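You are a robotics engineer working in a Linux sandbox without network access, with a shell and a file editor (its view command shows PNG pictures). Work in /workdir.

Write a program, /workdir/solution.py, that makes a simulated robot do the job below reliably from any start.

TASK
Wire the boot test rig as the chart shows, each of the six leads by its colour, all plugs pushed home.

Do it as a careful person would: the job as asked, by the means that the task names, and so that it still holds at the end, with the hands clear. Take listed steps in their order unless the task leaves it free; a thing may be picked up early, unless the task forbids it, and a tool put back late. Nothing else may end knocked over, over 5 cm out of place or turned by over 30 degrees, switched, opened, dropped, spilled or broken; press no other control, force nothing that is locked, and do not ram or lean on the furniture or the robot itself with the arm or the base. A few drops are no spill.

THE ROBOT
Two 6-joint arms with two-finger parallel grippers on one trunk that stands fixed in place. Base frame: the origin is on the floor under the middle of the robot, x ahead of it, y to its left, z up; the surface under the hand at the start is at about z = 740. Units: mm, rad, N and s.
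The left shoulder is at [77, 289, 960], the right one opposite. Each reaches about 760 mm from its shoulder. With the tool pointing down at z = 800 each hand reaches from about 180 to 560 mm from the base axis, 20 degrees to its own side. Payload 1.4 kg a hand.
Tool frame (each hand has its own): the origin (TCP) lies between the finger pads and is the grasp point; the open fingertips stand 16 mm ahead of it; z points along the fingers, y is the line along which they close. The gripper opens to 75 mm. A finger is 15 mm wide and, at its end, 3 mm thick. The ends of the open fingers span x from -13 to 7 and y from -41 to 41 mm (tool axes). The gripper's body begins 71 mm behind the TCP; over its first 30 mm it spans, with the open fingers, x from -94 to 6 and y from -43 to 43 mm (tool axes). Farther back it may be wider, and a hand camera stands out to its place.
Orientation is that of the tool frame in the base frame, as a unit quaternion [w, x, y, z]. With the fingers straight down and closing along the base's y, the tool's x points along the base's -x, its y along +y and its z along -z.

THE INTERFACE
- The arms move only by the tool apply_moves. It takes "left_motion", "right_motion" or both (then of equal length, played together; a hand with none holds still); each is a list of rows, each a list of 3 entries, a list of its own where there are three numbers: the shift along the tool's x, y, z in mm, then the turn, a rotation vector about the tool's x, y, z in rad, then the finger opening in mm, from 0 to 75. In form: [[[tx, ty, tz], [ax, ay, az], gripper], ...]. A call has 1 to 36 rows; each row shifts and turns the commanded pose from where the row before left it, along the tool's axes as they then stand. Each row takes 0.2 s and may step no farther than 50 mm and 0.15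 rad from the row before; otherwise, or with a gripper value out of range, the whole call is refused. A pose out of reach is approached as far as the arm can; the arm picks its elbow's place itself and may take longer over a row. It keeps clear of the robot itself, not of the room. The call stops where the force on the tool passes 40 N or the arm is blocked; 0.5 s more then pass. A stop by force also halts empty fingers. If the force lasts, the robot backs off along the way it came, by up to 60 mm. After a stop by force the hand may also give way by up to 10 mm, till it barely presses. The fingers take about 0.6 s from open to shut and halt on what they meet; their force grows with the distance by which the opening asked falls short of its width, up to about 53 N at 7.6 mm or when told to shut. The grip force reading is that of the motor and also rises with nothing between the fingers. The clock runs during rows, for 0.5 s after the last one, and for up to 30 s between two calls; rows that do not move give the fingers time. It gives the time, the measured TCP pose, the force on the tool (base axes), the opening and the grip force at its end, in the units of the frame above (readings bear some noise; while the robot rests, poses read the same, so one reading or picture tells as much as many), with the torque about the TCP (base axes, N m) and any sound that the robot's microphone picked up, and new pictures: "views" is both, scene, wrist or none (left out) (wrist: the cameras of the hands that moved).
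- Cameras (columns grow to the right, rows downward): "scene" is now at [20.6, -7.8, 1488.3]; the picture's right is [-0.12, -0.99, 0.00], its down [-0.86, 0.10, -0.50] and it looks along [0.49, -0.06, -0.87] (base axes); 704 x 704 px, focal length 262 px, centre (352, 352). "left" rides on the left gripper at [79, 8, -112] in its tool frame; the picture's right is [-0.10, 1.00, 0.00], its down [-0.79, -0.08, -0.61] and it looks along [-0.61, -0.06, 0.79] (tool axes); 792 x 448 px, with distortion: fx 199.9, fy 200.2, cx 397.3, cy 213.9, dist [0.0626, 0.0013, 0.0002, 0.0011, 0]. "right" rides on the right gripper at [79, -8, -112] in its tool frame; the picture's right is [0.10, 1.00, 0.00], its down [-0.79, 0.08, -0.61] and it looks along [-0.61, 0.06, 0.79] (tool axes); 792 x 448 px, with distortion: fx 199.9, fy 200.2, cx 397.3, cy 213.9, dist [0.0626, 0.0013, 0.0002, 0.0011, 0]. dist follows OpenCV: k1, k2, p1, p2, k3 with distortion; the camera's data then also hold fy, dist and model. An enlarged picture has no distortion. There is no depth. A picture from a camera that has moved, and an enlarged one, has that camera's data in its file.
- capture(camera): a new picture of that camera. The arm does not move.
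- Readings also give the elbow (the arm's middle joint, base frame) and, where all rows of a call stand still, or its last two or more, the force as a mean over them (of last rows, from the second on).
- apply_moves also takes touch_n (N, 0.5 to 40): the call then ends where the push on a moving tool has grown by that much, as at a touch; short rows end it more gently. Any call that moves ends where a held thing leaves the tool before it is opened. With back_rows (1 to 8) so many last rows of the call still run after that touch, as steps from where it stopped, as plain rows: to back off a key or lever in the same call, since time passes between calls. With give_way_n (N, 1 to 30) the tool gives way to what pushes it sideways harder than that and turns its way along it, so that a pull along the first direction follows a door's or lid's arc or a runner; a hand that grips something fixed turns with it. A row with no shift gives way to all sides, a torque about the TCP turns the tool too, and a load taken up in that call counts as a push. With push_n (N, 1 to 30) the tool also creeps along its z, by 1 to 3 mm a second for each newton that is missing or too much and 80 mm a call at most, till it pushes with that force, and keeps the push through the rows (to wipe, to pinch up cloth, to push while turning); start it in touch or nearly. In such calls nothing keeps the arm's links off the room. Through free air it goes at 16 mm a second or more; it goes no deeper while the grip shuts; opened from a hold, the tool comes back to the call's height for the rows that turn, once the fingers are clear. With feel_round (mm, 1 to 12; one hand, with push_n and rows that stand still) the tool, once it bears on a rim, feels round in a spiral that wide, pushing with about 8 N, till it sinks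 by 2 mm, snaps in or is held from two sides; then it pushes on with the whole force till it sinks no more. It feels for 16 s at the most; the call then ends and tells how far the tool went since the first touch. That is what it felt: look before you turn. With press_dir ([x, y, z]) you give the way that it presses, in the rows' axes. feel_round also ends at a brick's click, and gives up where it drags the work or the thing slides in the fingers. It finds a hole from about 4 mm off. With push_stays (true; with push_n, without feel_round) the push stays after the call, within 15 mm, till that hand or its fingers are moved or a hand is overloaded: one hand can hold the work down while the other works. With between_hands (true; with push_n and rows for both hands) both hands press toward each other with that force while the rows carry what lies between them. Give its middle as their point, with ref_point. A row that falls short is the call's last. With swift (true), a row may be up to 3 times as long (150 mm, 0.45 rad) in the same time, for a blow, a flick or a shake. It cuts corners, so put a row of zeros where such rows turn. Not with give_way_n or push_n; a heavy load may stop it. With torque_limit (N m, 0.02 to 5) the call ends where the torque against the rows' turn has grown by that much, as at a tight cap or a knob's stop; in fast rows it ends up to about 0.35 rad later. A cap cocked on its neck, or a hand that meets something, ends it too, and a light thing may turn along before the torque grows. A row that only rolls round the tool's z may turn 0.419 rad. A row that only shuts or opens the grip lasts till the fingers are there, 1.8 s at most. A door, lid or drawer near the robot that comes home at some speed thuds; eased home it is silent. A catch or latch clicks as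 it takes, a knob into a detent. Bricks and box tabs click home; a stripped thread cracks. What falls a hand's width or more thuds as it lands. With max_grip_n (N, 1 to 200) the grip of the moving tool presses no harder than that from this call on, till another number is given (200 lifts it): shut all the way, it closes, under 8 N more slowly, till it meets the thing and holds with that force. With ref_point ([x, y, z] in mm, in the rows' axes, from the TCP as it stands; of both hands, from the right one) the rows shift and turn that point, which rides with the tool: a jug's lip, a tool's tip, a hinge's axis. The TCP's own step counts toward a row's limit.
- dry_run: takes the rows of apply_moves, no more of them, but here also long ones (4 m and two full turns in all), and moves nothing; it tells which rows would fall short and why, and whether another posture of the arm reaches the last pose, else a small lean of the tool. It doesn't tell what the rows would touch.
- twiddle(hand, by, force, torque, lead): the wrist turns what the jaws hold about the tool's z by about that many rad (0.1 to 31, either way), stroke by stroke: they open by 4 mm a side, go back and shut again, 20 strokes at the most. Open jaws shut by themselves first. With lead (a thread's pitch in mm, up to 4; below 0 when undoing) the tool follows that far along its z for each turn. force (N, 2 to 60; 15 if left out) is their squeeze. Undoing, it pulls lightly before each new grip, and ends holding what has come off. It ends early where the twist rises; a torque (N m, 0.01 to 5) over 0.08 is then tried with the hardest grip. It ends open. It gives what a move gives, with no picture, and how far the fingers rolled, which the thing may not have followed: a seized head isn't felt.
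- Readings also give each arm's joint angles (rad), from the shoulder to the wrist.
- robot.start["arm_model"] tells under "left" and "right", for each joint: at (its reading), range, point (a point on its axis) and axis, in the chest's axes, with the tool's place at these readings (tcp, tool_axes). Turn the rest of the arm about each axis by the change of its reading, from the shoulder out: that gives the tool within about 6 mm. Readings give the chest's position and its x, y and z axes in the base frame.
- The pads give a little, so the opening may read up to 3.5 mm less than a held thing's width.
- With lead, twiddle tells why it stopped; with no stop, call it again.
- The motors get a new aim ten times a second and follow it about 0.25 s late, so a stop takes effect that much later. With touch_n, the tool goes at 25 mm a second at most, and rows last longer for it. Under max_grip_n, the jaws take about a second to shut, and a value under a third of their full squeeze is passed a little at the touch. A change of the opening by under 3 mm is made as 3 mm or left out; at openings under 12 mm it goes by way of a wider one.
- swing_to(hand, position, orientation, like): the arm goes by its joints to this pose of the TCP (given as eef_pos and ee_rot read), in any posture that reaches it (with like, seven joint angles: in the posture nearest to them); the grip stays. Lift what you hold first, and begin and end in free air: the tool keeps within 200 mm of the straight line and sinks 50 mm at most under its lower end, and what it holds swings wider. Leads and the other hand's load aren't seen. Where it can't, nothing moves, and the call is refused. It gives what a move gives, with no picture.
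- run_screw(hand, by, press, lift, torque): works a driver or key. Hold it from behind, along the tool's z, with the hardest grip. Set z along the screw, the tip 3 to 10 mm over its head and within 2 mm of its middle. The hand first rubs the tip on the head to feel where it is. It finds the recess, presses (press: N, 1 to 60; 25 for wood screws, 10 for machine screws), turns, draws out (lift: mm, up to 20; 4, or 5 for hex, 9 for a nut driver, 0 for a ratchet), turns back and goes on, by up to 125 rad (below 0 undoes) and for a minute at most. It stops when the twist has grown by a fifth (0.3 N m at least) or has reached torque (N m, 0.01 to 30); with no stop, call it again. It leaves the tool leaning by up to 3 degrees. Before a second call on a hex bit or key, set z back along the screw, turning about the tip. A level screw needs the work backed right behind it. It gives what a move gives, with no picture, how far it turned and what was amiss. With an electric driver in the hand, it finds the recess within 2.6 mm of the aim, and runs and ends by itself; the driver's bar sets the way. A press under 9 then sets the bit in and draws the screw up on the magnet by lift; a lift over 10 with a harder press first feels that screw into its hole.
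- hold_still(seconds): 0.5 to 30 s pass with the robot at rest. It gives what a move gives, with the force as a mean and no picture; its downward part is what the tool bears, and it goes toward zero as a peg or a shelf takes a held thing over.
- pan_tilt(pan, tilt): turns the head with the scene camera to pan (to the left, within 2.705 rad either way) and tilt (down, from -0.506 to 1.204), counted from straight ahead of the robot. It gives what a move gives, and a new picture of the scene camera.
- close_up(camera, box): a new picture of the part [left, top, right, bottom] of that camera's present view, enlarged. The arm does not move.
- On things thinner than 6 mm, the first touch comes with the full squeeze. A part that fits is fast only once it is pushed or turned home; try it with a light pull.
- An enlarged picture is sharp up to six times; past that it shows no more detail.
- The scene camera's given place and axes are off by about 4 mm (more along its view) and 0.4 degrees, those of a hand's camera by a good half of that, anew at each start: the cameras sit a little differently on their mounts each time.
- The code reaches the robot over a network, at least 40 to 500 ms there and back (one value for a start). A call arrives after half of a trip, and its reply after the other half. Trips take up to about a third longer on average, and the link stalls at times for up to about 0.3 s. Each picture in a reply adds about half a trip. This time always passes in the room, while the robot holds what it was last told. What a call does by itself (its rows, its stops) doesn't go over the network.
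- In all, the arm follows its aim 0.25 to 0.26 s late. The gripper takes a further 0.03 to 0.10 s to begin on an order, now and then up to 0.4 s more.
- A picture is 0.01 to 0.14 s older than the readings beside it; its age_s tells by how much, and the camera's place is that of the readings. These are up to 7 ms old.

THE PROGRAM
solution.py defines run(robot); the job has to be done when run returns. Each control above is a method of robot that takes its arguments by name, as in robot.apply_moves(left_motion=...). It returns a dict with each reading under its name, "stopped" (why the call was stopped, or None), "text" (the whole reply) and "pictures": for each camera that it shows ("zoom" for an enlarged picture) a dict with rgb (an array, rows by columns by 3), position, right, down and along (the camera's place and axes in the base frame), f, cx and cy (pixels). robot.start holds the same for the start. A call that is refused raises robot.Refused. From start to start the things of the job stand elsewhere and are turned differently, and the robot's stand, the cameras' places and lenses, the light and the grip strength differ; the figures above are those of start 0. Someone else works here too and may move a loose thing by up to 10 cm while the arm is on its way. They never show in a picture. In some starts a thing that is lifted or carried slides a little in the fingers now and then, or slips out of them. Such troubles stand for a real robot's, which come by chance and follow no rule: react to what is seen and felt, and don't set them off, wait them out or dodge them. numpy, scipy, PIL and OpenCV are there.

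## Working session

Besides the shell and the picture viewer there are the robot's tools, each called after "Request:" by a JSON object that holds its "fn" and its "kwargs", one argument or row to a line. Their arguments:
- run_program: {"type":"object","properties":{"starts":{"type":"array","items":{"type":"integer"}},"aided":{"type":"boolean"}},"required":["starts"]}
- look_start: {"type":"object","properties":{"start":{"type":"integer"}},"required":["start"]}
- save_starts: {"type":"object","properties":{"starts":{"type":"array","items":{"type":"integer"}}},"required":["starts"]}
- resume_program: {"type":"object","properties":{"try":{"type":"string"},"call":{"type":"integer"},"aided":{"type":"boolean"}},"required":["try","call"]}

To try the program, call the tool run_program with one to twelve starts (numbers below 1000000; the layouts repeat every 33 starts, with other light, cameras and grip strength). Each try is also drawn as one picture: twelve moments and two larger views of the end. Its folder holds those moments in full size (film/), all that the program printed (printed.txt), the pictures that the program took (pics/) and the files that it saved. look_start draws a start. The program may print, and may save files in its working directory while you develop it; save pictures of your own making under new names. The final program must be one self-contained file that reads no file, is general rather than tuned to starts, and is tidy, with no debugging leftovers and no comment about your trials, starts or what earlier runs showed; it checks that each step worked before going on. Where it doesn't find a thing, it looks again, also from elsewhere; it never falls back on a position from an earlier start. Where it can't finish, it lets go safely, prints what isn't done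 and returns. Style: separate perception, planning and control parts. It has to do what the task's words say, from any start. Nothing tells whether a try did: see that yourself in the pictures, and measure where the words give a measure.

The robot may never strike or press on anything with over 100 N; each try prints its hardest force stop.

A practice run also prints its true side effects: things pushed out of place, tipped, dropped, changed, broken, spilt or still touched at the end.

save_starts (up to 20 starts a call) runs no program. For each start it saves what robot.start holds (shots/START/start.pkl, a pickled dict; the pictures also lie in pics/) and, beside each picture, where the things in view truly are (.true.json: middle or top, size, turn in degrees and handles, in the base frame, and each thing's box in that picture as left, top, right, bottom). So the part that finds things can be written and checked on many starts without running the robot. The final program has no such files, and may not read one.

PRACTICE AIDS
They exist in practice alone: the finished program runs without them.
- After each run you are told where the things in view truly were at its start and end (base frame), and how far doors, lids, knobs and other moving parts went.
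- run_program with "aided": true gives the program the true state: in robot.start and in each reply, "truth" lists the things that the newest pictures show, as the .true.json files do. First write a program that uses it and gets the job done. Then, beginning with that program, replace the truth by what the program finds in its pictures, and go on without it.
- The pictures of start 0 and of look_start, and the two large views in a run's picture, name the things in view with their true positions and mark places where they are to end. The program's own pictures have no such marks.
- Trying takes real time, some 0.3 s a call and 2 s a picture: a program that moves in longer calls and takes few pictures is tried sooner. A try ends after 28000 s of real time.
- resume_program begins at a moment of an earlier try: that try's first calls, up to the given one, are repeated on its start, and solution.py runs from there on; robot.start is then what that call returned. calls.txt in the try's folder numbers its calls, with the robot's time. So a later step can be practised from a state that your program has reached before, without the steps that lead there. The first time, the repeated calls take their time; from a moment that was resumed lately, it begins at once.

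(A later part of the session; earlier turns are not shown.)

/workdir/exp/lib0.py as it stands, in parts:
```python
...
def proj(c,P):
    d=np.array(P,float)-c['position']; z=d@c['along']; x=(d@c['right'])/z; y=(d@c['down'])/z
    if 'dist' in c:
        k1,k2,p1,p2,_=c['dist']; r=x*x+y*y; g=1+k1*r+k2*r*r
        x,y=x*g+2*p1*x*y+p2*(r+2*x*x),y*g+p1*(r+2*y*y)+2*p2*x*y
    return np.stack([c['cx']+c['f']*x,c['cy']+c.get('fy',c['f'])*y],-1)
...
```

View /workdir/view/m.png

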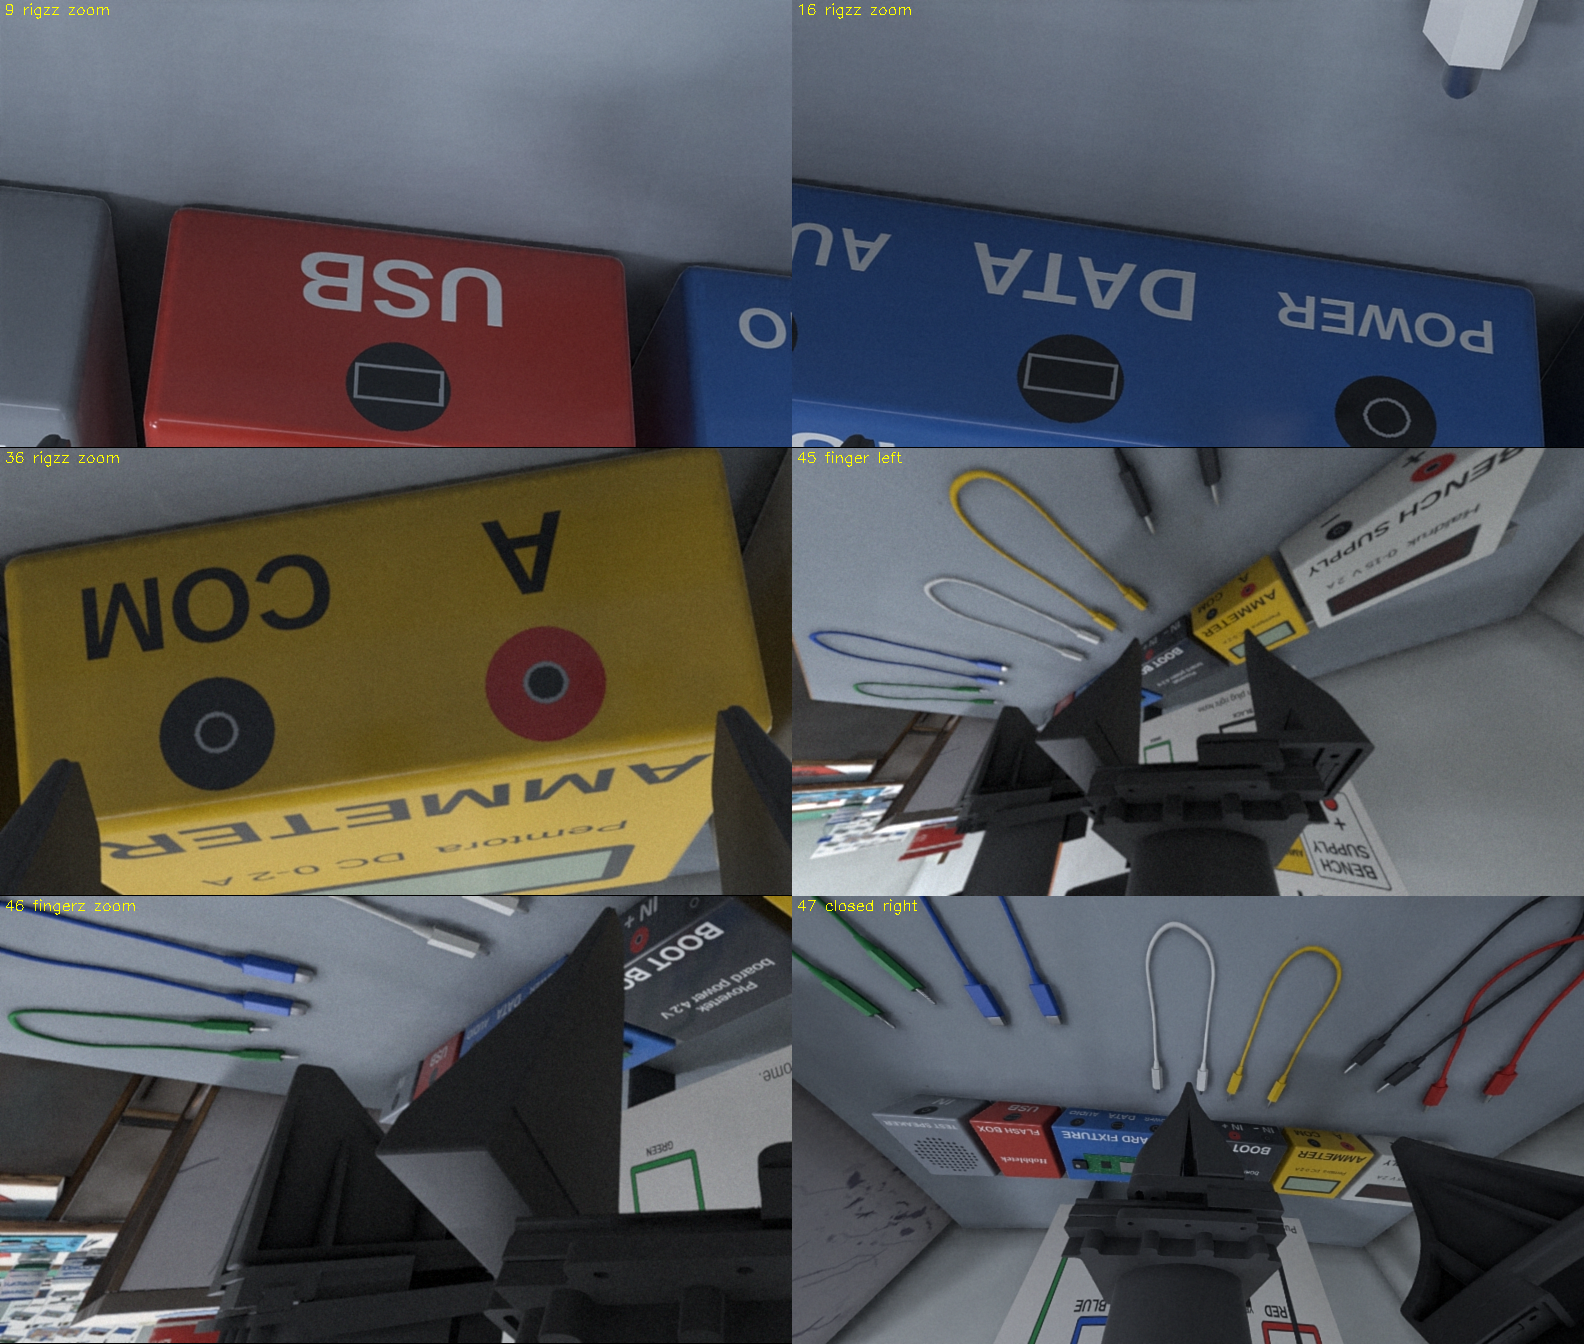

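```bash
cd /workdir; cat > tools/rect.py <<'E'
import sys; sys.path.insert(0,'exp')
from lib0 import *
L=pickle.load(open('runs/006_start4/log.pkl','rb'))
cs=[d['pictures']['zoom'] for d in L if d['tag']=='rig']
def back(c,u,v,z):
    d=np.array(c['along'])+np.array(c['right'])*(u-c['cx'])/c['f']+np.array(c['down'])*(v-c['cy'])/c['f']
    return np.array(c['position'])+d*(z-c['position'][2])/d[2]
def samp(cs,P):
    out=np.zeros(P.shape[:2]+(3,),np.uint8)
    for c in cs:
        uv=proj(c,P).astype(np.float32); H,W=c['rgb'].shape[:2]
        ok=(uv[...,0]>1)&(uv[...,0]<W-2)&(uv[...,1]>1)&(uv[...,1]<H-2)
        im=cv2.remap(c['rgb'],uv[...,0],uv[...,1],cv2.INTER_CUBIC); out[ok]=im[ok]
    return out
outs=[]
for s,y0 in ((4,540),(13,500),(19,400),(25,520),(40,420)):
    L=pickle.load(open(f'runs/006_start{s}/log.pkl','rb'))
    cs=[d['pictures']['zoom'] for d in L if d['tag']=='all']+[d['pictures']['zoom'] for d in L if d['tag']=='rig']
    Y,X=np.meshgrid(y0-np.arange(1760)/2,680-np.arange(400)/2)
    outs.append(samp(cs,np.dstack([X,Y,0*X+785])))
cv2.imwrite('view/m.png',np.vstack(outs)[...,::-1])
E
python3 tools/rect.py
```

```text
(no output)
```

View /workdir/view/m.png

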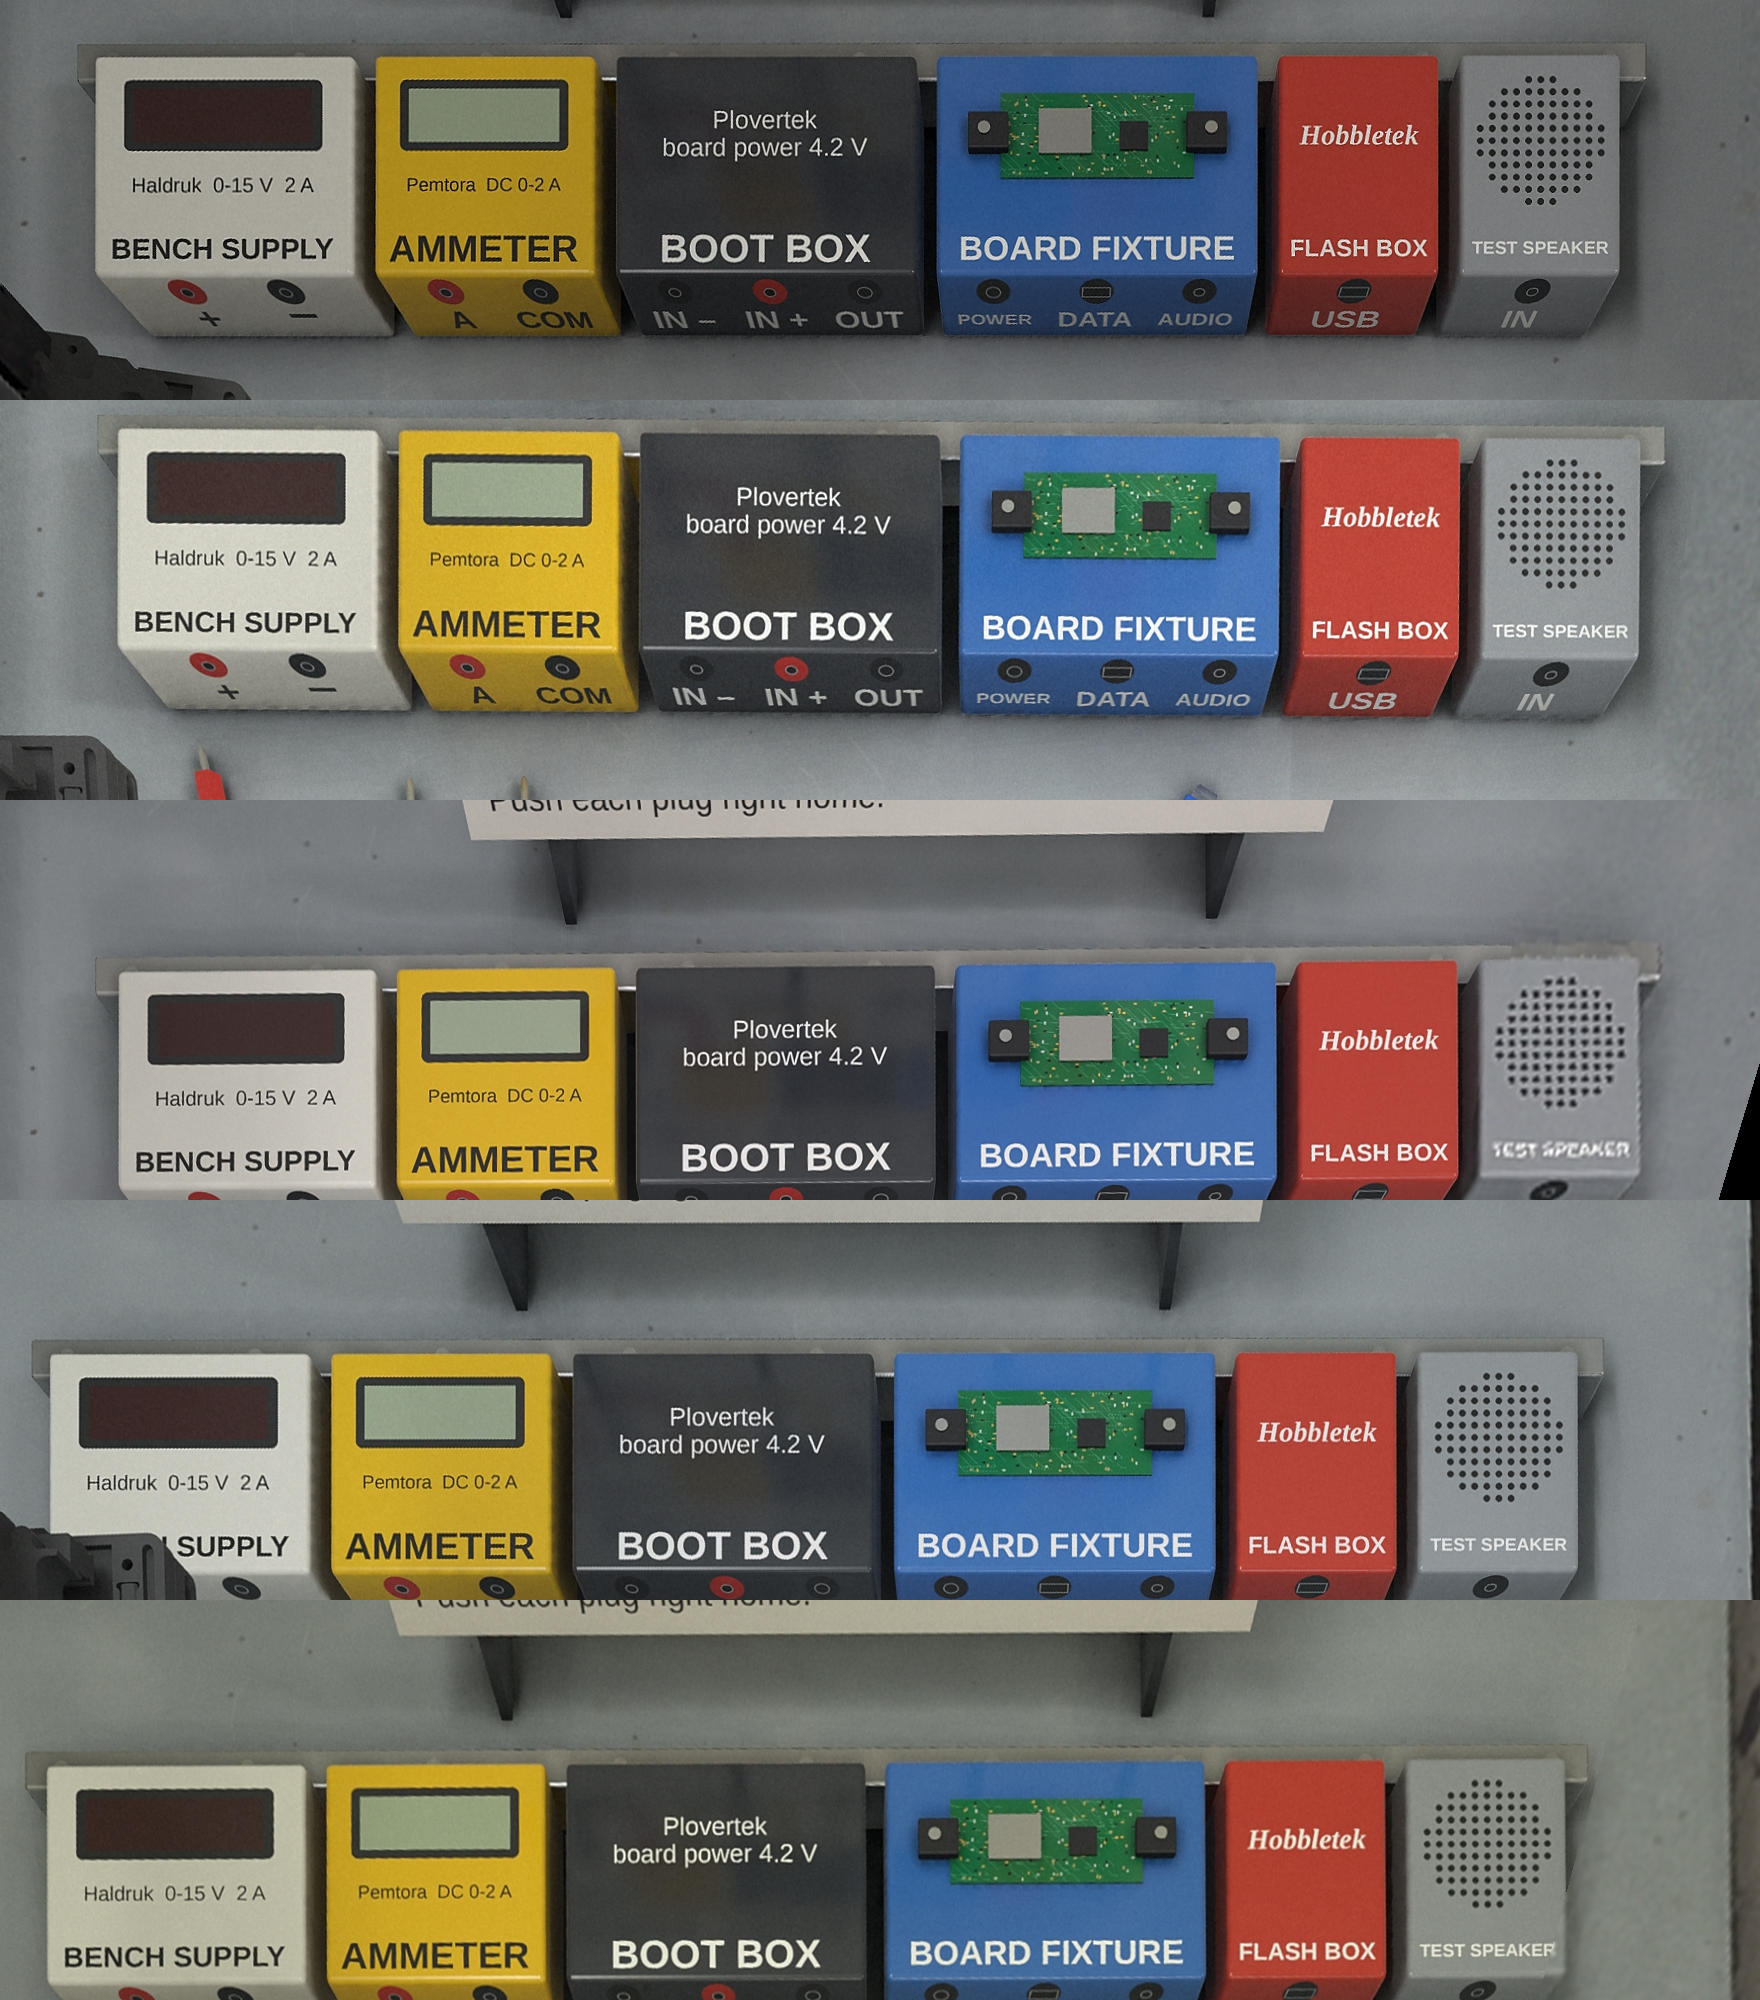

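```bash
cd /workdir; cat > tools/conv.py <<'E'
import sys; sys.path.insert(0,'exp')
from lib0 import *
def rays(c,u,v):
    return np.array(c['along'])+np.array(c['right'])*((u-c['cx'])/c['f'])[...,None]+np.array(c['down'])*((v-c['cy'])/c['f'])[...,None]
def test(z,w):
    H,W=z['rgb'].shape[:2]; u,v=np.meshgrid(np.arange(W)*1.,np.arange(H)*1.)
    P=rays(z,u,v)*100+w['position']; uv=proj(w,P).astype(np.float32)
    a=cv2.remap(cv2.cvtColor(w['rgb'],cv2.COLOR_RGB2GRAY),uv[...,0],uv[...,1],cv2.INTER_CUBIC).astype(np.float32)
    s=z['f']/w['f']; b=cv2.GaussianBlur(cv2.cvtColor(z['rgb'],cv2.COLOR_RGB2GRAY).astype(np.float32),(0,0),s*0.6)
    M=np.eye(2,3,dtype=np.float32); cc,M=cv2.findTransformECC(b,a,M,cv2.MOTION_AFFINE)
    d=M@[W/2,H/2,1]-[W/2,H/2]
    print(z['rgb'].shape,'s %.2f'%s,'cc %.3f'%cc,'shift zoom px',d,'wide px',d/s,(M[:,:2]-np.eye(2)).ravel()*1000, (z['position']-w['position']))
L=pickle.load(open('runs/007_start0/log.pkl','rb'))
for d in L:
    for k,p in d.get('pictures',{}).items():
        if k!='zoom': w=p
        else: test(p,w)
for s in (4,13):
  L=pickle.load(open(f'runs/006_start{s}/log.pkl','rb'))
  for d in L[1:]:
    for k,p in d.get('pictures',{}).items():
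        if k!='zoom': w=p
        else: test(p,w)
E
python3 tools/conv.py
```

```text
(447, 792, 3) s 2.68 cc 0.915 shift zoom px [-8.03  2.09] wide px [-3.    0.78] [ 17.65  52.78   8.69 -68.95] [ 8.1 -1.8 -0.1]
(447, 792, 3) s 2.73 cc 0.923 shift zoom px [  2.64 -24.85] wide px [ 0.97 -9.11] [40.98  3.33  1.33 66.64] [-6.8  0.2  0.8]
(447, 792, 3) s 6.05 cc 0.980 shift zoom px [  6.84 -52.76] wide px [ 1.13 -8.72] [51.17 -7.1   6.07 36.11] [-6.8  0.2  0.8]
(447, 792, 3) s 2.68 cc 0.927 shift zoom px [-2.31 10.34] wide px [-0.86  3.85] [  0.84  23.62   5.46 -49.5 ] [ 5.   1.6 -0.2]
(447, 792, 3) s 2.72 cc 0.947 shift zoom px [ -5.93 -24.33] wide px [-2.18 -8.96] [40.7   2.04 -0.94 56.97] [-6.1 -2.5  0.2]
(447, 792, 3) s 6.05 cc 0.906 shift zoom px [ 24.52 -40.4 ] wide px [ 4.05 -6.68] [  48.43 -204.43   10.75  -39.96] [-6.1 -2.5  0.2]
(447, 792, 3) s 2.70 cc 0.935 shift zoom px [ 1.18 -1.05] wide px [ 0.44 -0.39] [ -0.97 -15.77   0.23 -29.99] [ 5.4  3.2 -0.4]
(447, 792, 3) s 2.72 cc 0.946 shift zoom px [-12.05 -18.24] wide px [-4.43 -6.71] [33.26 18.33 -0.92 47.02] [-5.3 -3.9  0.5]
(447, 792, 3) s 2.69 cc 0.952 shift zoom px [6.5  5.05] wide px [2.42 1.88] [ -1.85 -47.8    4.46 -38.64] [ 3.1  2.6 -0.5]
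(447, 792, 3) s 2.68 cc 0.900 shift zoom px [5.61 4.03] wide px [2.1 1.5] [ 29.41 -52.78 -18.76 -58.49] [ 8.1  0.1 -0.2]
(447, 792, 3) s 2.71 cc 0.885 shift zoom px [  0.05 -16.16] wide px [ 0.02 -5.96] [30.31 -5.28  2.45 55.58] [-6.5  1.6  1. ]
(447, 792, 3) s 2.70 cc 0.938 shift zoom px [-1.54  0.46] wide px [-0.57  0.17] [ -1.65  -4.81  -3.62 -38.05] [ 5.6 -2.  -0.5]
(447, 792, 3) s 6.03 cc 0.963 shift zoom px [-8.88  2.23] wide px [-1.47  0.37] [-17.19   8.8    1.75 -39.03] [ 5.7 -2.  -0.5]
(447, 792, 3) s 2.73 cc 0.923 shift zoom px [  6.17 -17.22] wide px [ 2.26 -6.31] [ 31.35 -17.32   5.23  50.77] [-5.9  3.2  0.6]
(447, 792, 3) s 2.68 cc 0.954 shift zoom px [-4.64 -2.13] wide px [-1.73 -0.79] [  0.15   6.52  -1.62 -22.68] [ 4.5 -2.6 -1.4]
(447, 792, 3) s 2.47 cc 0.975 shift zoom px [ 2.22 -0.33] wide px [ 0.9  -0.13] [-0.58 -2.05 -2.97 -9.02] [ 2.4 -0.7 -0.4]
(704, 704, 3) s 6.07 cc 0.926 shift zoom px [-1.81 -2.18] wide px [-0.3  -0.36] [ 0.12  2.1   1.42 -2.2 ] [0. 0. 0.]
(704, 704, 3) s 6.07 cc 0.947 shift zoom px [-2.19 -2.55] wide px [-0.36 -0.42] [ 0.31 -0.61  0.18 -2.33] [0. 0. 0.]
(704, 704, 3) s 6.07 cc 0.937 shift zoom px [-2.48 -2.7 ] wide px [-0.41 -0.44] [ 1.56 -0.05  1.   -1.52] [0. 0. 0.]
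(704, 704, 3) s 6.07 cc 0.951 shift zoom px [-2.91 -2.82] wide px [-0.48 -0.46] [-0.08  0.99  0.09 -0.66] [0. 0. 0.]
(704, 704, 3) s 3.20 cc 0.957 shift zoom px [-1.05 -1.11] wide px [-0.33 -0.35] [-0.21  0.32  0.01  0.28] [0. 0. 0.]
(704, 704, 3) s 1.76 cc 0.992 shift zoom px [-0.33 -0.38] wide px [-0.19 -0.21] [0.12 0.2  0.09 0.06] [0. 0. 0.]
(704, 704, 3) s 6.07 cc 0.957 shift zoom px [-1.62 -2.42] wide px [-0.27 -0.4 ] [ 0.27  5.42  0.63 -4.1 ] [0.1 0.  0. ]
(704, 704, 3) s 6.07 cc 0.968 shift zoom px [-1.88 -2.51] wide px [-0.31 -0.41] [ 1.37  3.04  0.84 -2.8 ] [0.1 0.  0. ]
(704, 704, 3) s 6.07 cc 0.962 shift zoom px [-2.7  -2.68] wide px [-0.45 -0.44] [ 2.31  1.46  0.27 -2.31] [0.1 0.  0. ]
(704, 704, 3) s 6.07 cc 0.970 shift zoom px [-3.   -2.58] wide px [-0.49 -0.42] [-1.04  1.32 -0.09 -0.21] [0.1 0.  0. ]
(704, 704, 3) s 3.20 cc 0.975 shift zoom px [-1.09 -1.05] wide px [-0.34 -0.33] [ 0.23 -0.18 -0.09 -0.07] [0.1 0.  0. ]
(704, 704, 3) s 1.76 cc 0.993 shift zoom px [-0.26 -0.33] wide px [-0.15 -0.19] [ 0.29  0.37 -0.15  0.19] [0.1 0.  0. ]
```

```bash
cd /workdir; mkdir -p src; cat > src/a_base.py <<'E'
"""Wire the boot test rig: six leads, twelve plugs.

Parts: geometry, the rig and its plugs, perception, control, planning.
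Most places are given in the rig frame: the origin is the middle of the rig's
lower front edge, x points into the rig, y to the left and z up (mm).
"""
import math
from dataclasses import dataclass, field

import cv2
import numpy as np
from scipy import ndimage
from scipy.optimize import least_squares
from scipy.spatial.transform import Rotation

# ---------------------------------------------------------------- geometry

EX, EY, EZ = np.eye(3)


def turn(vector):
    return Rotation.from_rotvec(vector).as_matrix()


def turn_of(matrix):
    return Rotation.from_matrix(matrix).as_rotvec()


def unit(vector):
    return vector / np.linalg.norm(vector, axis=-1, keepdims=True)


def wrap(angle):
    return (angle + math.pi) % (2 * math.pi) - math.pi


class Pose:
    """A frame: its axes are the columns of R and its origin is p."""

    def __init__(self, R=None, p=None):
        self.R = np.eye(3) if R is None else np.array(R, float)
        self.p = np.zeros(3) if p is None else np.array(p, float)

    def __matmul__(self, other):
        return Pose(self.R @ other.R, self.R @ other.p + self.p)

    def inv(self):
        return Pose(self.R.T, -self.R.T @ self.p)

    def apply(self, points):
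        return np.asarray(points, float) @ self.R.T + self.p

    def moved(self, shift=(0, 0, 0), rotation=(0, 0, 0)):
        """Shifted, and turned about its own origin, along the outer axes."""
        return Pose(turn(rotation) @ self.R, self.p + shift)

    def to(self, other):
        """The shift and the turn that `moved` needs to reach the other pose."""
        return np.r_[other.p - self.p, turn_of(other.R @ self.R.T)]

    @property
    def yaw(self):
        return math.atan2(self.R[1, 0], self.R[0, 0])


def nearest_rotation(matrix):
    u, _, v = np.linalg.svd(matrix)
    return u @ v


# ---------------------------------------------------- the rig and its plugs

TABLE_Z = 740.0
BOX_DEPTH, BOX_HEIGHT = 110.0, 46.0
SOCKET_Z, SOCKET_RADIUS = 32.0, 10.0

# right edge, left edge and rough paint of each box
BOXES = [
    (250, 380, (190, 190, 185)),
    (130, 240, (215, 175, 25)),
    (-30, 120, (55, 57, 63)),
    (-200, -40, (55, 115, 200)),
    (-290, -210, (195, 55, 45)),
    (-380, -300, (135, 140, 148)),
]

SOCKETS = {
    "supply +": 340, "supply -": 290, "ammeter A": 209, "ammeter COM": 161,
    "boot IN-": 93, "boot IN+": 45, "boot OUT": -3, "fixture POWER": -68,
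    "fixture DATA": -120, "fixture AUDIO": -172, "flash USB": -250, "speaker IN": -340,
}


def socket_place(name):
    return np.array([0.0, SOCKETS[name], SOCKET_Z])

E
cat > src/b_view.py <<'E'

# -------------------------------------------------------------- perception


class View:
    """A picture and the pose of its camera (x right, y down, z along)."""

    def __init__(self, picture, frame=None):
        self.rgb = picture["rgb"]
        axes = np.array([picture["right"], picture["down"], picture["along"]]).T
        self.reading = Pose(nearest_rotation(axes), picture["position"])
        self.pose = self.reading if frame is None else frame @ self.reading
        self.focal = np.array([picture["f"], picture.get("fy", picture["f"])])
        self.centre = np.array([picture["cx"], picture["cy"]]) - 0.5
        self.dist = np.array(picture.get("dist", np.zeros(5)), float)
        self.size = np.array(self.rgb.shape[1::-1])

    def _distort(self, xy):
        k1, k2, p1, p2, k3 = self.dist
        x, y = xy[..., 0], xy[..., 1]
        r = np.minimum(x * x + y * y, 25.0)
        gain = 1 + r * (k1 + r * (k2 + r * k3))
        return np.stack([x * gain + 2 * p1 * x * y + p2 * (r + 2 * x * x),
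                         y * gain + p1 * (r + 2 * y * y) + 2 * p2 * x * y], -1)

    def project(self, points, pose=None):
        pose = pose or self.pose
        local = (np.asarray(points, float) - pose.p) @ pose.R
        xy = local[..., :2] / np.maximum(local[..., 2:], 1e-3)
        return (self._distort(xy) if self.dist.any() else xy) * self.focal + self.centre

    def local_rays(self, pixels):
        seen = (np.asarray(pixels, float) - self.centre) / self.focal
        xy = seen
        for _ in range(12 if self.dist.any() else 0):
            xy = xy + 0.7 * (seen - self._distort(xy))
        return np.concatenate([xy, np.ones_like(xy[..., :1])], -1)

    def on_plane(self, pixels, axis, level):
        """Where the rays of these pixels meet the plane `axis` = level."""
        rays = self.local_rays(pixels) @ self.pose.R.T
        reach = (level - self.pose.p[axis]) / rays[..., axis]
        return self.pose.p + rays * reach[..., None]

    def shows(self, pixels, margin=1.0):
        return ((pixels >= margin) & (pixels <= self.size - 1 - margin)).all(-1)

    def sample(self, points, image=None):
        """The colours at these points, and which of them are in the picture."""
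        pixels = self.project(points)
        return lookup(self.rgb if image is None else image, pixels), self.shows(pixels)


def lookup(image, pixels):
    grid = np.clip(pixels, -1e4, 1e4).astype(np.float32)
    return cv2.remap(image.astype(np.float32, copy=False), grid[..., 0], grid[..., 1],
                     cv2.INTER_LINEAR, borderMode=cv2.BORDER_REPLICATE)


def blur(image, sigma):
    return cv2.GaussianBlur(image.astype(np.float32, copy=False), (0, 0), sigma)


def grey(rgb):
    return rgb.astype(np.float32, copy=False) @ np.float32([0.35, 0.45, 0.2])


def sheet(origin, down, right, rows, columns):
    """A grid of points that starts at the origin, with these steps."""
    i, j = np.mgrid[:rows, :columns]
    return np.array(origin, float) + i[..., None] * np.array(down) + j[..., None] * np.array(right)


def peak(score):
    """The column, the row (between pixels) and the value of the highest score."""
    row, column = np.unravel_index(np.argmax(score), score.shape)
    place = np.array([column, row], float)
    if 0 < row < score.shape[0] - 1 and 0 < column < score.shape[1] - 1:
        near = score[row - 1:row + 2, column - 1:column + 2].astype(float)
        slope = np.array([near[1, 2] - near[1, 0], near[2, 1] - near[0, 1]]) / 2
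        mixed = (near[2, 2] + near[0, 0] - near[0, 2] - near[2, 0]) / 4
        bend = np.array([[near[1, 2] + near[1, 0] - 2 * near[1, 1], mixed],
                         [mixed, near[2, 1] + near[0, 1] - 2 * near[1, 1]]])
        if np.linalg.det(bend) > 1e-12:
            place -= np.clip(np.linalg.solve(bend, slope), -1, 1)
    return place, float(score[row, column])


def fit_camera(view, points, pixels, start, slack, noise):
    """The camera pose that shows the points at these pixels.

    `slack` is how far (mm, rad) it may well be from `start`.
    """
    weight = 1 / np.repeat(slack, 3)

    def misfit(x):
        error = view.project(points, start.moved(x[:3], x[3:])) - pixels
        return np.r_[error.ravel() / noise, x * weight]

    x = least_squares(misfit, start.to(view.pose), loss="soft_l1", x_scale=1 / weight).x
    return start.moved(x[:3], x[3:])


def colour_features(rgb):
    log = np.log(rgb.astype(np.float32) + 20)
    return np.dstack([log[..., 0] - log[..., 1], log[..., 2] - log[..., 1], 0.4 * log.mean(-1)])


def find_rig(view):
    """The rig's rough pose in the base frame, by the colours of its boxes."""
    step = 4.0
    template = np.full((40, 200, 3), (128, 134, 142), np.float32)
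    for right, left, paint in BOXES:
        template[6:34, round((400 - left) / step):round((400 - right) / step)] = paint
    template = colour_features(blur(template, 1.0))
    best = (0.45, None)
    for yaw in np.radians(np.arange(-30, 31, 1.5)):
        frame = Pose(turn(EZ * yaw), (0, 0, TABLE_Z))
        grid = frame.apply(sheet((950, 850, BOX_HEIGHT), -step * EX, -step * EY, 175, 425))
        seen = colour_features(view.sample(grid)[0])
        (column, row), score = peak(cv2.matchTemplate(seen, template, cv2.TM_CCOEFF_NORMED))
        if score > best[0]:
            origin = frame.apply((950 - step * (row + 33.5), 850 - step * (column + 99.5), 0))
            best = (score, Pose(frame.R, origin))
    return best[1]


def find_disc(view, place, reach):
    """The middle of a socket's disc near this place, and how clearly it shows."""
    step = 0.4
    inner = round((SOCKET_RADIUS + 3) / step)
    half = inner + round(reach / step)
    corner = place + (EY + EZ) * half * step
    patch, inside = view.sample(sheet(corner, -step * EZ, -step * EY, 2 * half + 1, 2 * half + 1))
    if not inside.all():
        return place, 0.0
    offset = np.hypot(*np.mgrid[-inner:inner + 1, -inner:inner + 1]) * step - SOCKET_RADIUS
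    outside, within = (np.exp(-((offset - side) / 0.7) ** 2) for side in (1, -1))
    rim = (outside / outside.sum() - within / within.sum()).astype(np.float32)
    log = np.log(patch + 15)
    contrast = [cv2.matchTemplate(np.ascontiguousarray(log[..., c]), rim, cv2.TM_CCORR) for c in range(3)]
    (column, row), score = peak(np.maximum(np.max(contrast, 0), 0))
    return corner - step * ((column + inner) * EY + (row + inner) * EZ), score


def fit_rig(views, rough):
    """The rig's pose as the head camera reads it, from its sockets; or None."""
    start = rough.inv() @ views[0].reading
    camera = start
    for reach in (9.0, 3.0):
        places, rays = [], []
        for view in views:
            view.pose = camera
            for name in SOCKETS:
                found, score = find_disc(view, socket_place(name), reach)
                if score > 0.25:
                    places.append(socket_place(name))
                    rays.append(found)
        if len({place[1] for place in places}) < 6:
            return None
        first = views[0]
        pixels = first.project(np.array(rays))
        camera = fit_camera(first, np.array(places), pixels, start, (15.0, 0.012), 0.5)
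        error = np.linalg.norm(first.project(np.array(places), camera) - pixels, axis=1)
    for view in views:
        view.pose = camera
    return views[0].reading @ camera.inv() if np.median(error) < 1.5 else None

E
cat > tools/t1.py <<'E'
import pickle,sys,time
exec(open('src/a_base.py').read()+open('src/b_view.py').read())
np.set_printoptions(precision=2,suppress=True,linewidth=200)
for s in (4,13,19,25,40):
    L=pickle.load(open(f'runs/006_start{s}/log.pkl','rb'))
    t=time.time(); r=find_rig(View(L[2]['pictures']['scene'])); t1=time.time()
    vs=[View(d['pictures']['zoom']) for d in L if d['tag']=='rig']
    f=fit_rig(vs,r); print(s,r.p,np.degrees(r.yaw),f and (f.p,np.degrees(turn_of(f.R))),t1-t,time.time()-t1)
    out={}
    for v in vs:
        for n in SOCKETS:
            p,sc=find_disc(v,socket_place(n),3)
            if sc>0: out[n]='%5.2f %5.2f(%.2f)'%(*(p-socket_place(n))[1:],sc)
    print(' | '.join(out.get(n,'-') for n in SOCKETS))
for s in range(33):
    d=pickle.load(open(f'shots/{s}/start.pkl','rb')); r=find_rig(View(d['pictures']['scene'])); print(s,r and (r.p.round(0),round(np.degrees(r.yaw),1)),end='; ')
E
python3 tools/t1.py
```

```text
4 [519.87 104.67 740.  ] 4.5 None 0.7939174175262451 0.12512564659118652
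-1.43  1.30(0.12) | -1.12 -0.02(0.01) |  3.20  2.00(0.00) | -2.76 -0.06(0.00) | - |  1.48  2.94(0.05) | -2.62 -1.54(0.13) | -1.09 -1.93(0.13) |  2.26 -1.74(0.16) |  2.40  3.20(0.05) |  0.24  1.19(0.14) |  1.61 -2.26(0.42)
13 [530.01  55.35 740.  ] 3.0000000000000004 None 0.7833263874053955 0.12100529670715332
 1.20 -3.20(0.04) | -2.76 -0.50(0.00) | -2.78 -2.69(0.00) | - | - |  3.20  3.20(0.06) | -3.20 -0.40(0.13) | -3.20 -1.60(0.13) |  0.74 -1.84(0.16) |  1.52 -1.44(0.11) |  1.20  3.20(0.13) |  3.20  2.40(0.13)
19 [465.69 -43.72 740.  ] 4.5 None 0.7818756103515625 0.1272883415222168
 2.47  0.31(0.01) | -2.40 -3.20(0.00) | -3.20  3.20(0.00) | -0.77 -0.54(0.00) | - | - |  1.75  2.31(0.13) |  0.20 -0.82(0.13) |  3.20 -2.40(0.17) |  2.80 -3.20(0.12) |  3.20  0.80(0.13) | -
25 [471.72 106.29 740.  ] 4.5 None 0.8226823806762695 0.12421464920043945
 2.47 -0.64(0.05) | -0.60  2.34(0.00) | -2.40 -3.20(0.00) | -2.66 -1.75(0.00) | - |  2.40  3.20(0.00) | -2.56 -0.02(0.12) | -1.40 -0.78(0.12) |  1.89 -0.85(0.15) |  1.60  3.20(0.06) |  3.20 -2.40(0.15) |  0.40 -3.20(0.39)
40 [470.26  12.93 740.  ] 3.0000000000000004 None 0.7973885536193848 0.12665462493896484
-2.62 -0.10(0.01) |  0.00 -3.20(0.00) | - |  2.80  3.20(0.05) |  2.40  3.20(0.06) | -3.20  2.00(0.09) |  1.60  3.20(0.15) | -1.81 -1.11(0.11) |  0.00 -3.20(0.14) |  0.68 -2.18(0.11) |  0.40  3.20(0.11) |  3.20  3.20(0.12)
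0 (array([896., -50., 740.]), np.float64(-28.5)); 1 (array([916.,  24., 740.]), np.float64(-25.5)); 2 (array([549.,   9., 740.]), np.float64(-3.0)); 3 (array([466.,  60., 740.]), np.float64(1.5)); 4 None; 5 (array([925.,  18., 740.]), np.float64(-27.0)); 6 None; 7 (array([469.,   4., 740.]), np.float64(3.0)); 8 None; 9 (array([913., -51., 740.]), np.float64(-30.0)); 10 (array([513.,  12., 740.]), np.float64(3.0)); 11 (array([919., -41., 740.]), np.float64(-30.0)); 12 (array([919., -41., 740.]), np.float64(-30.0)); 13 (array([530.,  53., 740.]), np.float64(3.0)); 14 (array([521.,  55., 740.]), np.float64(4.5)); 15 (array([540.,  18., 740.]), np.float64(-1.5)); 16 (array([915., -48., 740.]), np.float64(-30.0)); 17 (array([925.,  18., 740.]), np.float64(-27.0)); 18 (array([929.,  10., 740.]), np.float64(-28.5)); 19 (array([886., -49., 740.]), np.float64(-30.0)); 20 (array([933.,   8., 740.]), np.float64(-28.5)); 21 (array([509.,  70., 740.]), np.float64(-1.5)); 22 (array([542.,  63., 740.]), np.float64(-3.0)); 23 (array([933.,   8., 740.]), np.float64(-28.5)); 24 (array([927.,  30., 740.]), np.float64(-27.0)); 25 (array([459., 107., 740.]), np.float64(0.0)); 26 (array([933.,   8., 740.]), np.float64(-28.5)); 27 (array([924., 130., 740.]), np.float64(-21.0)); 28 (array([536.,  69., 740.]), np.float64(-1.5)); 29 (array([933.,   8., 740.]), np.float64(-28.5)); 30 (array([911., -55., 740.]), np.float64(-30.0)); 31 (array([925.,  18., 740.]), np.float64(-27.0)); 32 (array([933.,   8., 740.]), np.float64(-28.5)); 
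```

```bash
cd /workdir; python3 - <<'E'
s=open('src/b_view.py').read()
a=s.index('def colour_features'); b=s.index('def find_disc')
s=s[:a]+'''def hues(rgb):
    log = np.log(rgb.astype(np.float32) + 20)
    return np.dstack([log[..., 0] - log[..., 1], log[..., 2] - log[..., 1]])


def find_rig(view):
    """The rig's rough pose in the base frame, by the colours of its boxes."""
    step = 3.0
    template = np.full((67, 270, 3), (128, 134, 142), np.float32)
    for right, left, paint in BOXES:
        template[10:57, round((405 - left) / step):round((405 - right) / step)] = paint
    template = hues(blur(template, 1.0))
    best = (0.5, None)
    for yaw in np.radians(np.arange(-15, 15.1, 0.75)):
        frame = Pose(turn(EZ * yaw), (0, 0, TABLE_Z))
        grid = frame.apply(sheet((830, 720, BOX_HEIGHT), -step * EX, -step * EY, 185, 480))
        seen = hues(view.sample(grid)[0])
        (column, row), score = peak(cv2.matchTemplate(seen, template, cv2.TM_CCOEFF_NORMED))
        if score > best[0]:
            back = 830 - step * (row + 9.5)
            best = (score, Pose(frame.R, frame.apply((back - BOX_DEPTH, 720 - step * (column + 134.5), 0))))
    return best[1]


'''+s[b:]
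open('src/b_view.py','w').write(s)
E
python3 tools/t1.py
```

```text
4 [543.64 111.26 740.  ] 0.0 (array([540.86, 109.99, 744.79]), array([-0.04, -0.01,  0.04])) 0.8224737644195557 0.27730703353881836
-0.40 -0.40(0.35) |  0.06  0.17(0.41) |  0.06 -0.40(0.31) |  0.02 -0.57(0.43) |  2.19  2.46(0.17) |  0.41  2.23(0.14) |  1.19  1.78(0.11) | -0.07 -0.24(0.33) |  1.35  0.48(0.31) | -0.30 -0.34(0.33) |  0.50  0.38(0.31) |  2.35 -0.94(0.32)
13 [554.21  60.69 740.  ] -0.7500000000000001 None 0.8366565704345703 0.23941612243652344
 0.80 -2.80(0.36) |  0.40 -2.60(0.42) |  0.00  1.20(0.31) |  0.71  0.22(0.42) | -1.65  2.03(0.15) | -1.34  2.08(0.10) | -0.90  0.53(0.14) | -0.04  0.10(0.33) | -1.39 -3.00(0.29) |  0.20 -0.26(0.33) | -1.46  0.44(0.31) |  0.71 -0.26(0.33)
19 [489.89 -37.62 740.  ] 0.0 (array([486.  , -37.05, 745.7 ]), array([-0.51,  0.01,  0.08])) 0.7018575668334961 0.2129383087158203
-0.01 -0.21(0.37) |  0.18 -0.43(0.44) |  0.29 -0.12(0.32) |  0.46 -0.20(0.45) | -1.83  1.50(0.13) | -3.08  1.47(0.12) | -2.08  1.30(0.16) | -2.03  1.07(0.35) | -0.70 -2.02(0.30) | -2.18  0.65(0.33) | -0.43 -2.06(0.30) | -
25 [496.09 113.03 740.  ] 0.0 (array([487.76, 113.24, 751.63]), array([-0.63,  0.02, -0.29])) 0.7893104553222656 0.22634339332580566
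 2.00 -3.20(0.09) |  0.04  0.05(0.39) | -0.23  0.21(0.29) |  0.02 -0.24(0.40) | -1.88  2.61(0.18) | -3.20  2.40(0.15) | -1.93  1.10(0.13) |  0.12  0.42(0.32) | -0.76 -2.83(0.28) |  1.22 -0.03(0.32) |  1.06  0.41(0.29) |  3.20 -0.80(0.29)
40 [492.    17.59 740.  ] 0.0 None 0.6647152900695801 0.2069377899169922
-0.07 -0.43(0.31) |  0.34 -0.51(0.38) | -3.20  0.00(0.28) |  1.10 -0.23(0.39) |  0.21  2.85(0.15) |  0.64  2.60(0.10) | -1.58  1.52(0.13) | -1.85  1.10(0.30) | -0.14 -1.72(0.26) | -1.82  1.17(0.31) | -0.31 -1.62(0.27) |  1.12  0.00(0.27)
0 None; 1 None; 2 (array([553.,   9., 740.]), np.float64(-0.8)); 3 (array([496.,  62., 740.]), np.float64(0.0)); 4 None; 5 (array([532.,   6., 740.]), np.float64(0.0)); 6 (array([550., -47., 740.]), np.float64(0.0)); 7 (array([495.,   9., 740.]), np.float64(-0.8)); 8 None; 9 None; 10 (array([534.,  16., 740.]), np.float64(0.0)); 11 (array([553., -35., 740.]), np.float64(-0.8)); 12 None; 13 (array([554.,  58., 740.]), np.float64(0.0)); 14 (array([547.,  63., 740.]), np.float64(0.0)); 15 (array([549.,  20., 740.]), np.float64(-1.5)); 16 None; 17 None; 18 (array([547.,   9., 740.]), np.float64(0.8)); 19 (array([493., -36., 740.]), np.float64(-1.5)); 20 (array([551.,   4., 740.]), np.float64(0.0)); 21 (array([549.,  70., 740.]), np.float64(-0.8)); 22 (array([546.,  63., 740.]), np.float64(-0.8)); 23 (array([537.,   2., 740.]), np.float64(0.8)); 24 None; 25 (array([494., 108., 740.]), np.float64(-0.8)); 26 None; 27 (array([547., 111., 740.]), np.float64(-0.8)); 28 (array([543.,  70., 740.]), np.float64(-0.8)); 29 (array([548.,   2., 740.]), np.float64(0.0)); 30 (array([548., -40., 740.]), np.float64(-1.5)); 31 None; 32 (array([542.,   7., 740.]), np.float64(0.0)); 
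```

```bash
cd /workdir; cat > tools/t2.py <<'E'
import pickle,sys,time
exec(open('src/a_base.py').read()+open('src/b_view.py').read())
L=pickle.load(open(f'runs/006_start4/log.pkl','rb'))
F=Pose(None,[543.3,110.8,740])
vs=[View(d['pictures']['zoom'],F.inv()) for d in L if d['tag']=='rig']
G=sheet((0,400,60),-EZ/4,-EY/4,280,3200); out=np.zeros((280,3200,3),np.float32)
for v in vs:
    im,ok=v.sample(G); out[ok]=im[ok]
out=np.clip(out*1.6,0,255).astype(np.uint8)
for z in (0,32,46): out[(60-z)*4,::4]=(0,255,0)
for y in list(SOCKETS.values())+[b for B in BOXES for b in B[:2]]: out[::4,(400-y)*4]=(0,255,0)
cv2.imwrite('view/m.png',np.vstack([out[:,:1600],out[:,1600:]])[...,::-1])
E
python3 tools/t2.py
```

```text
(no output)
```

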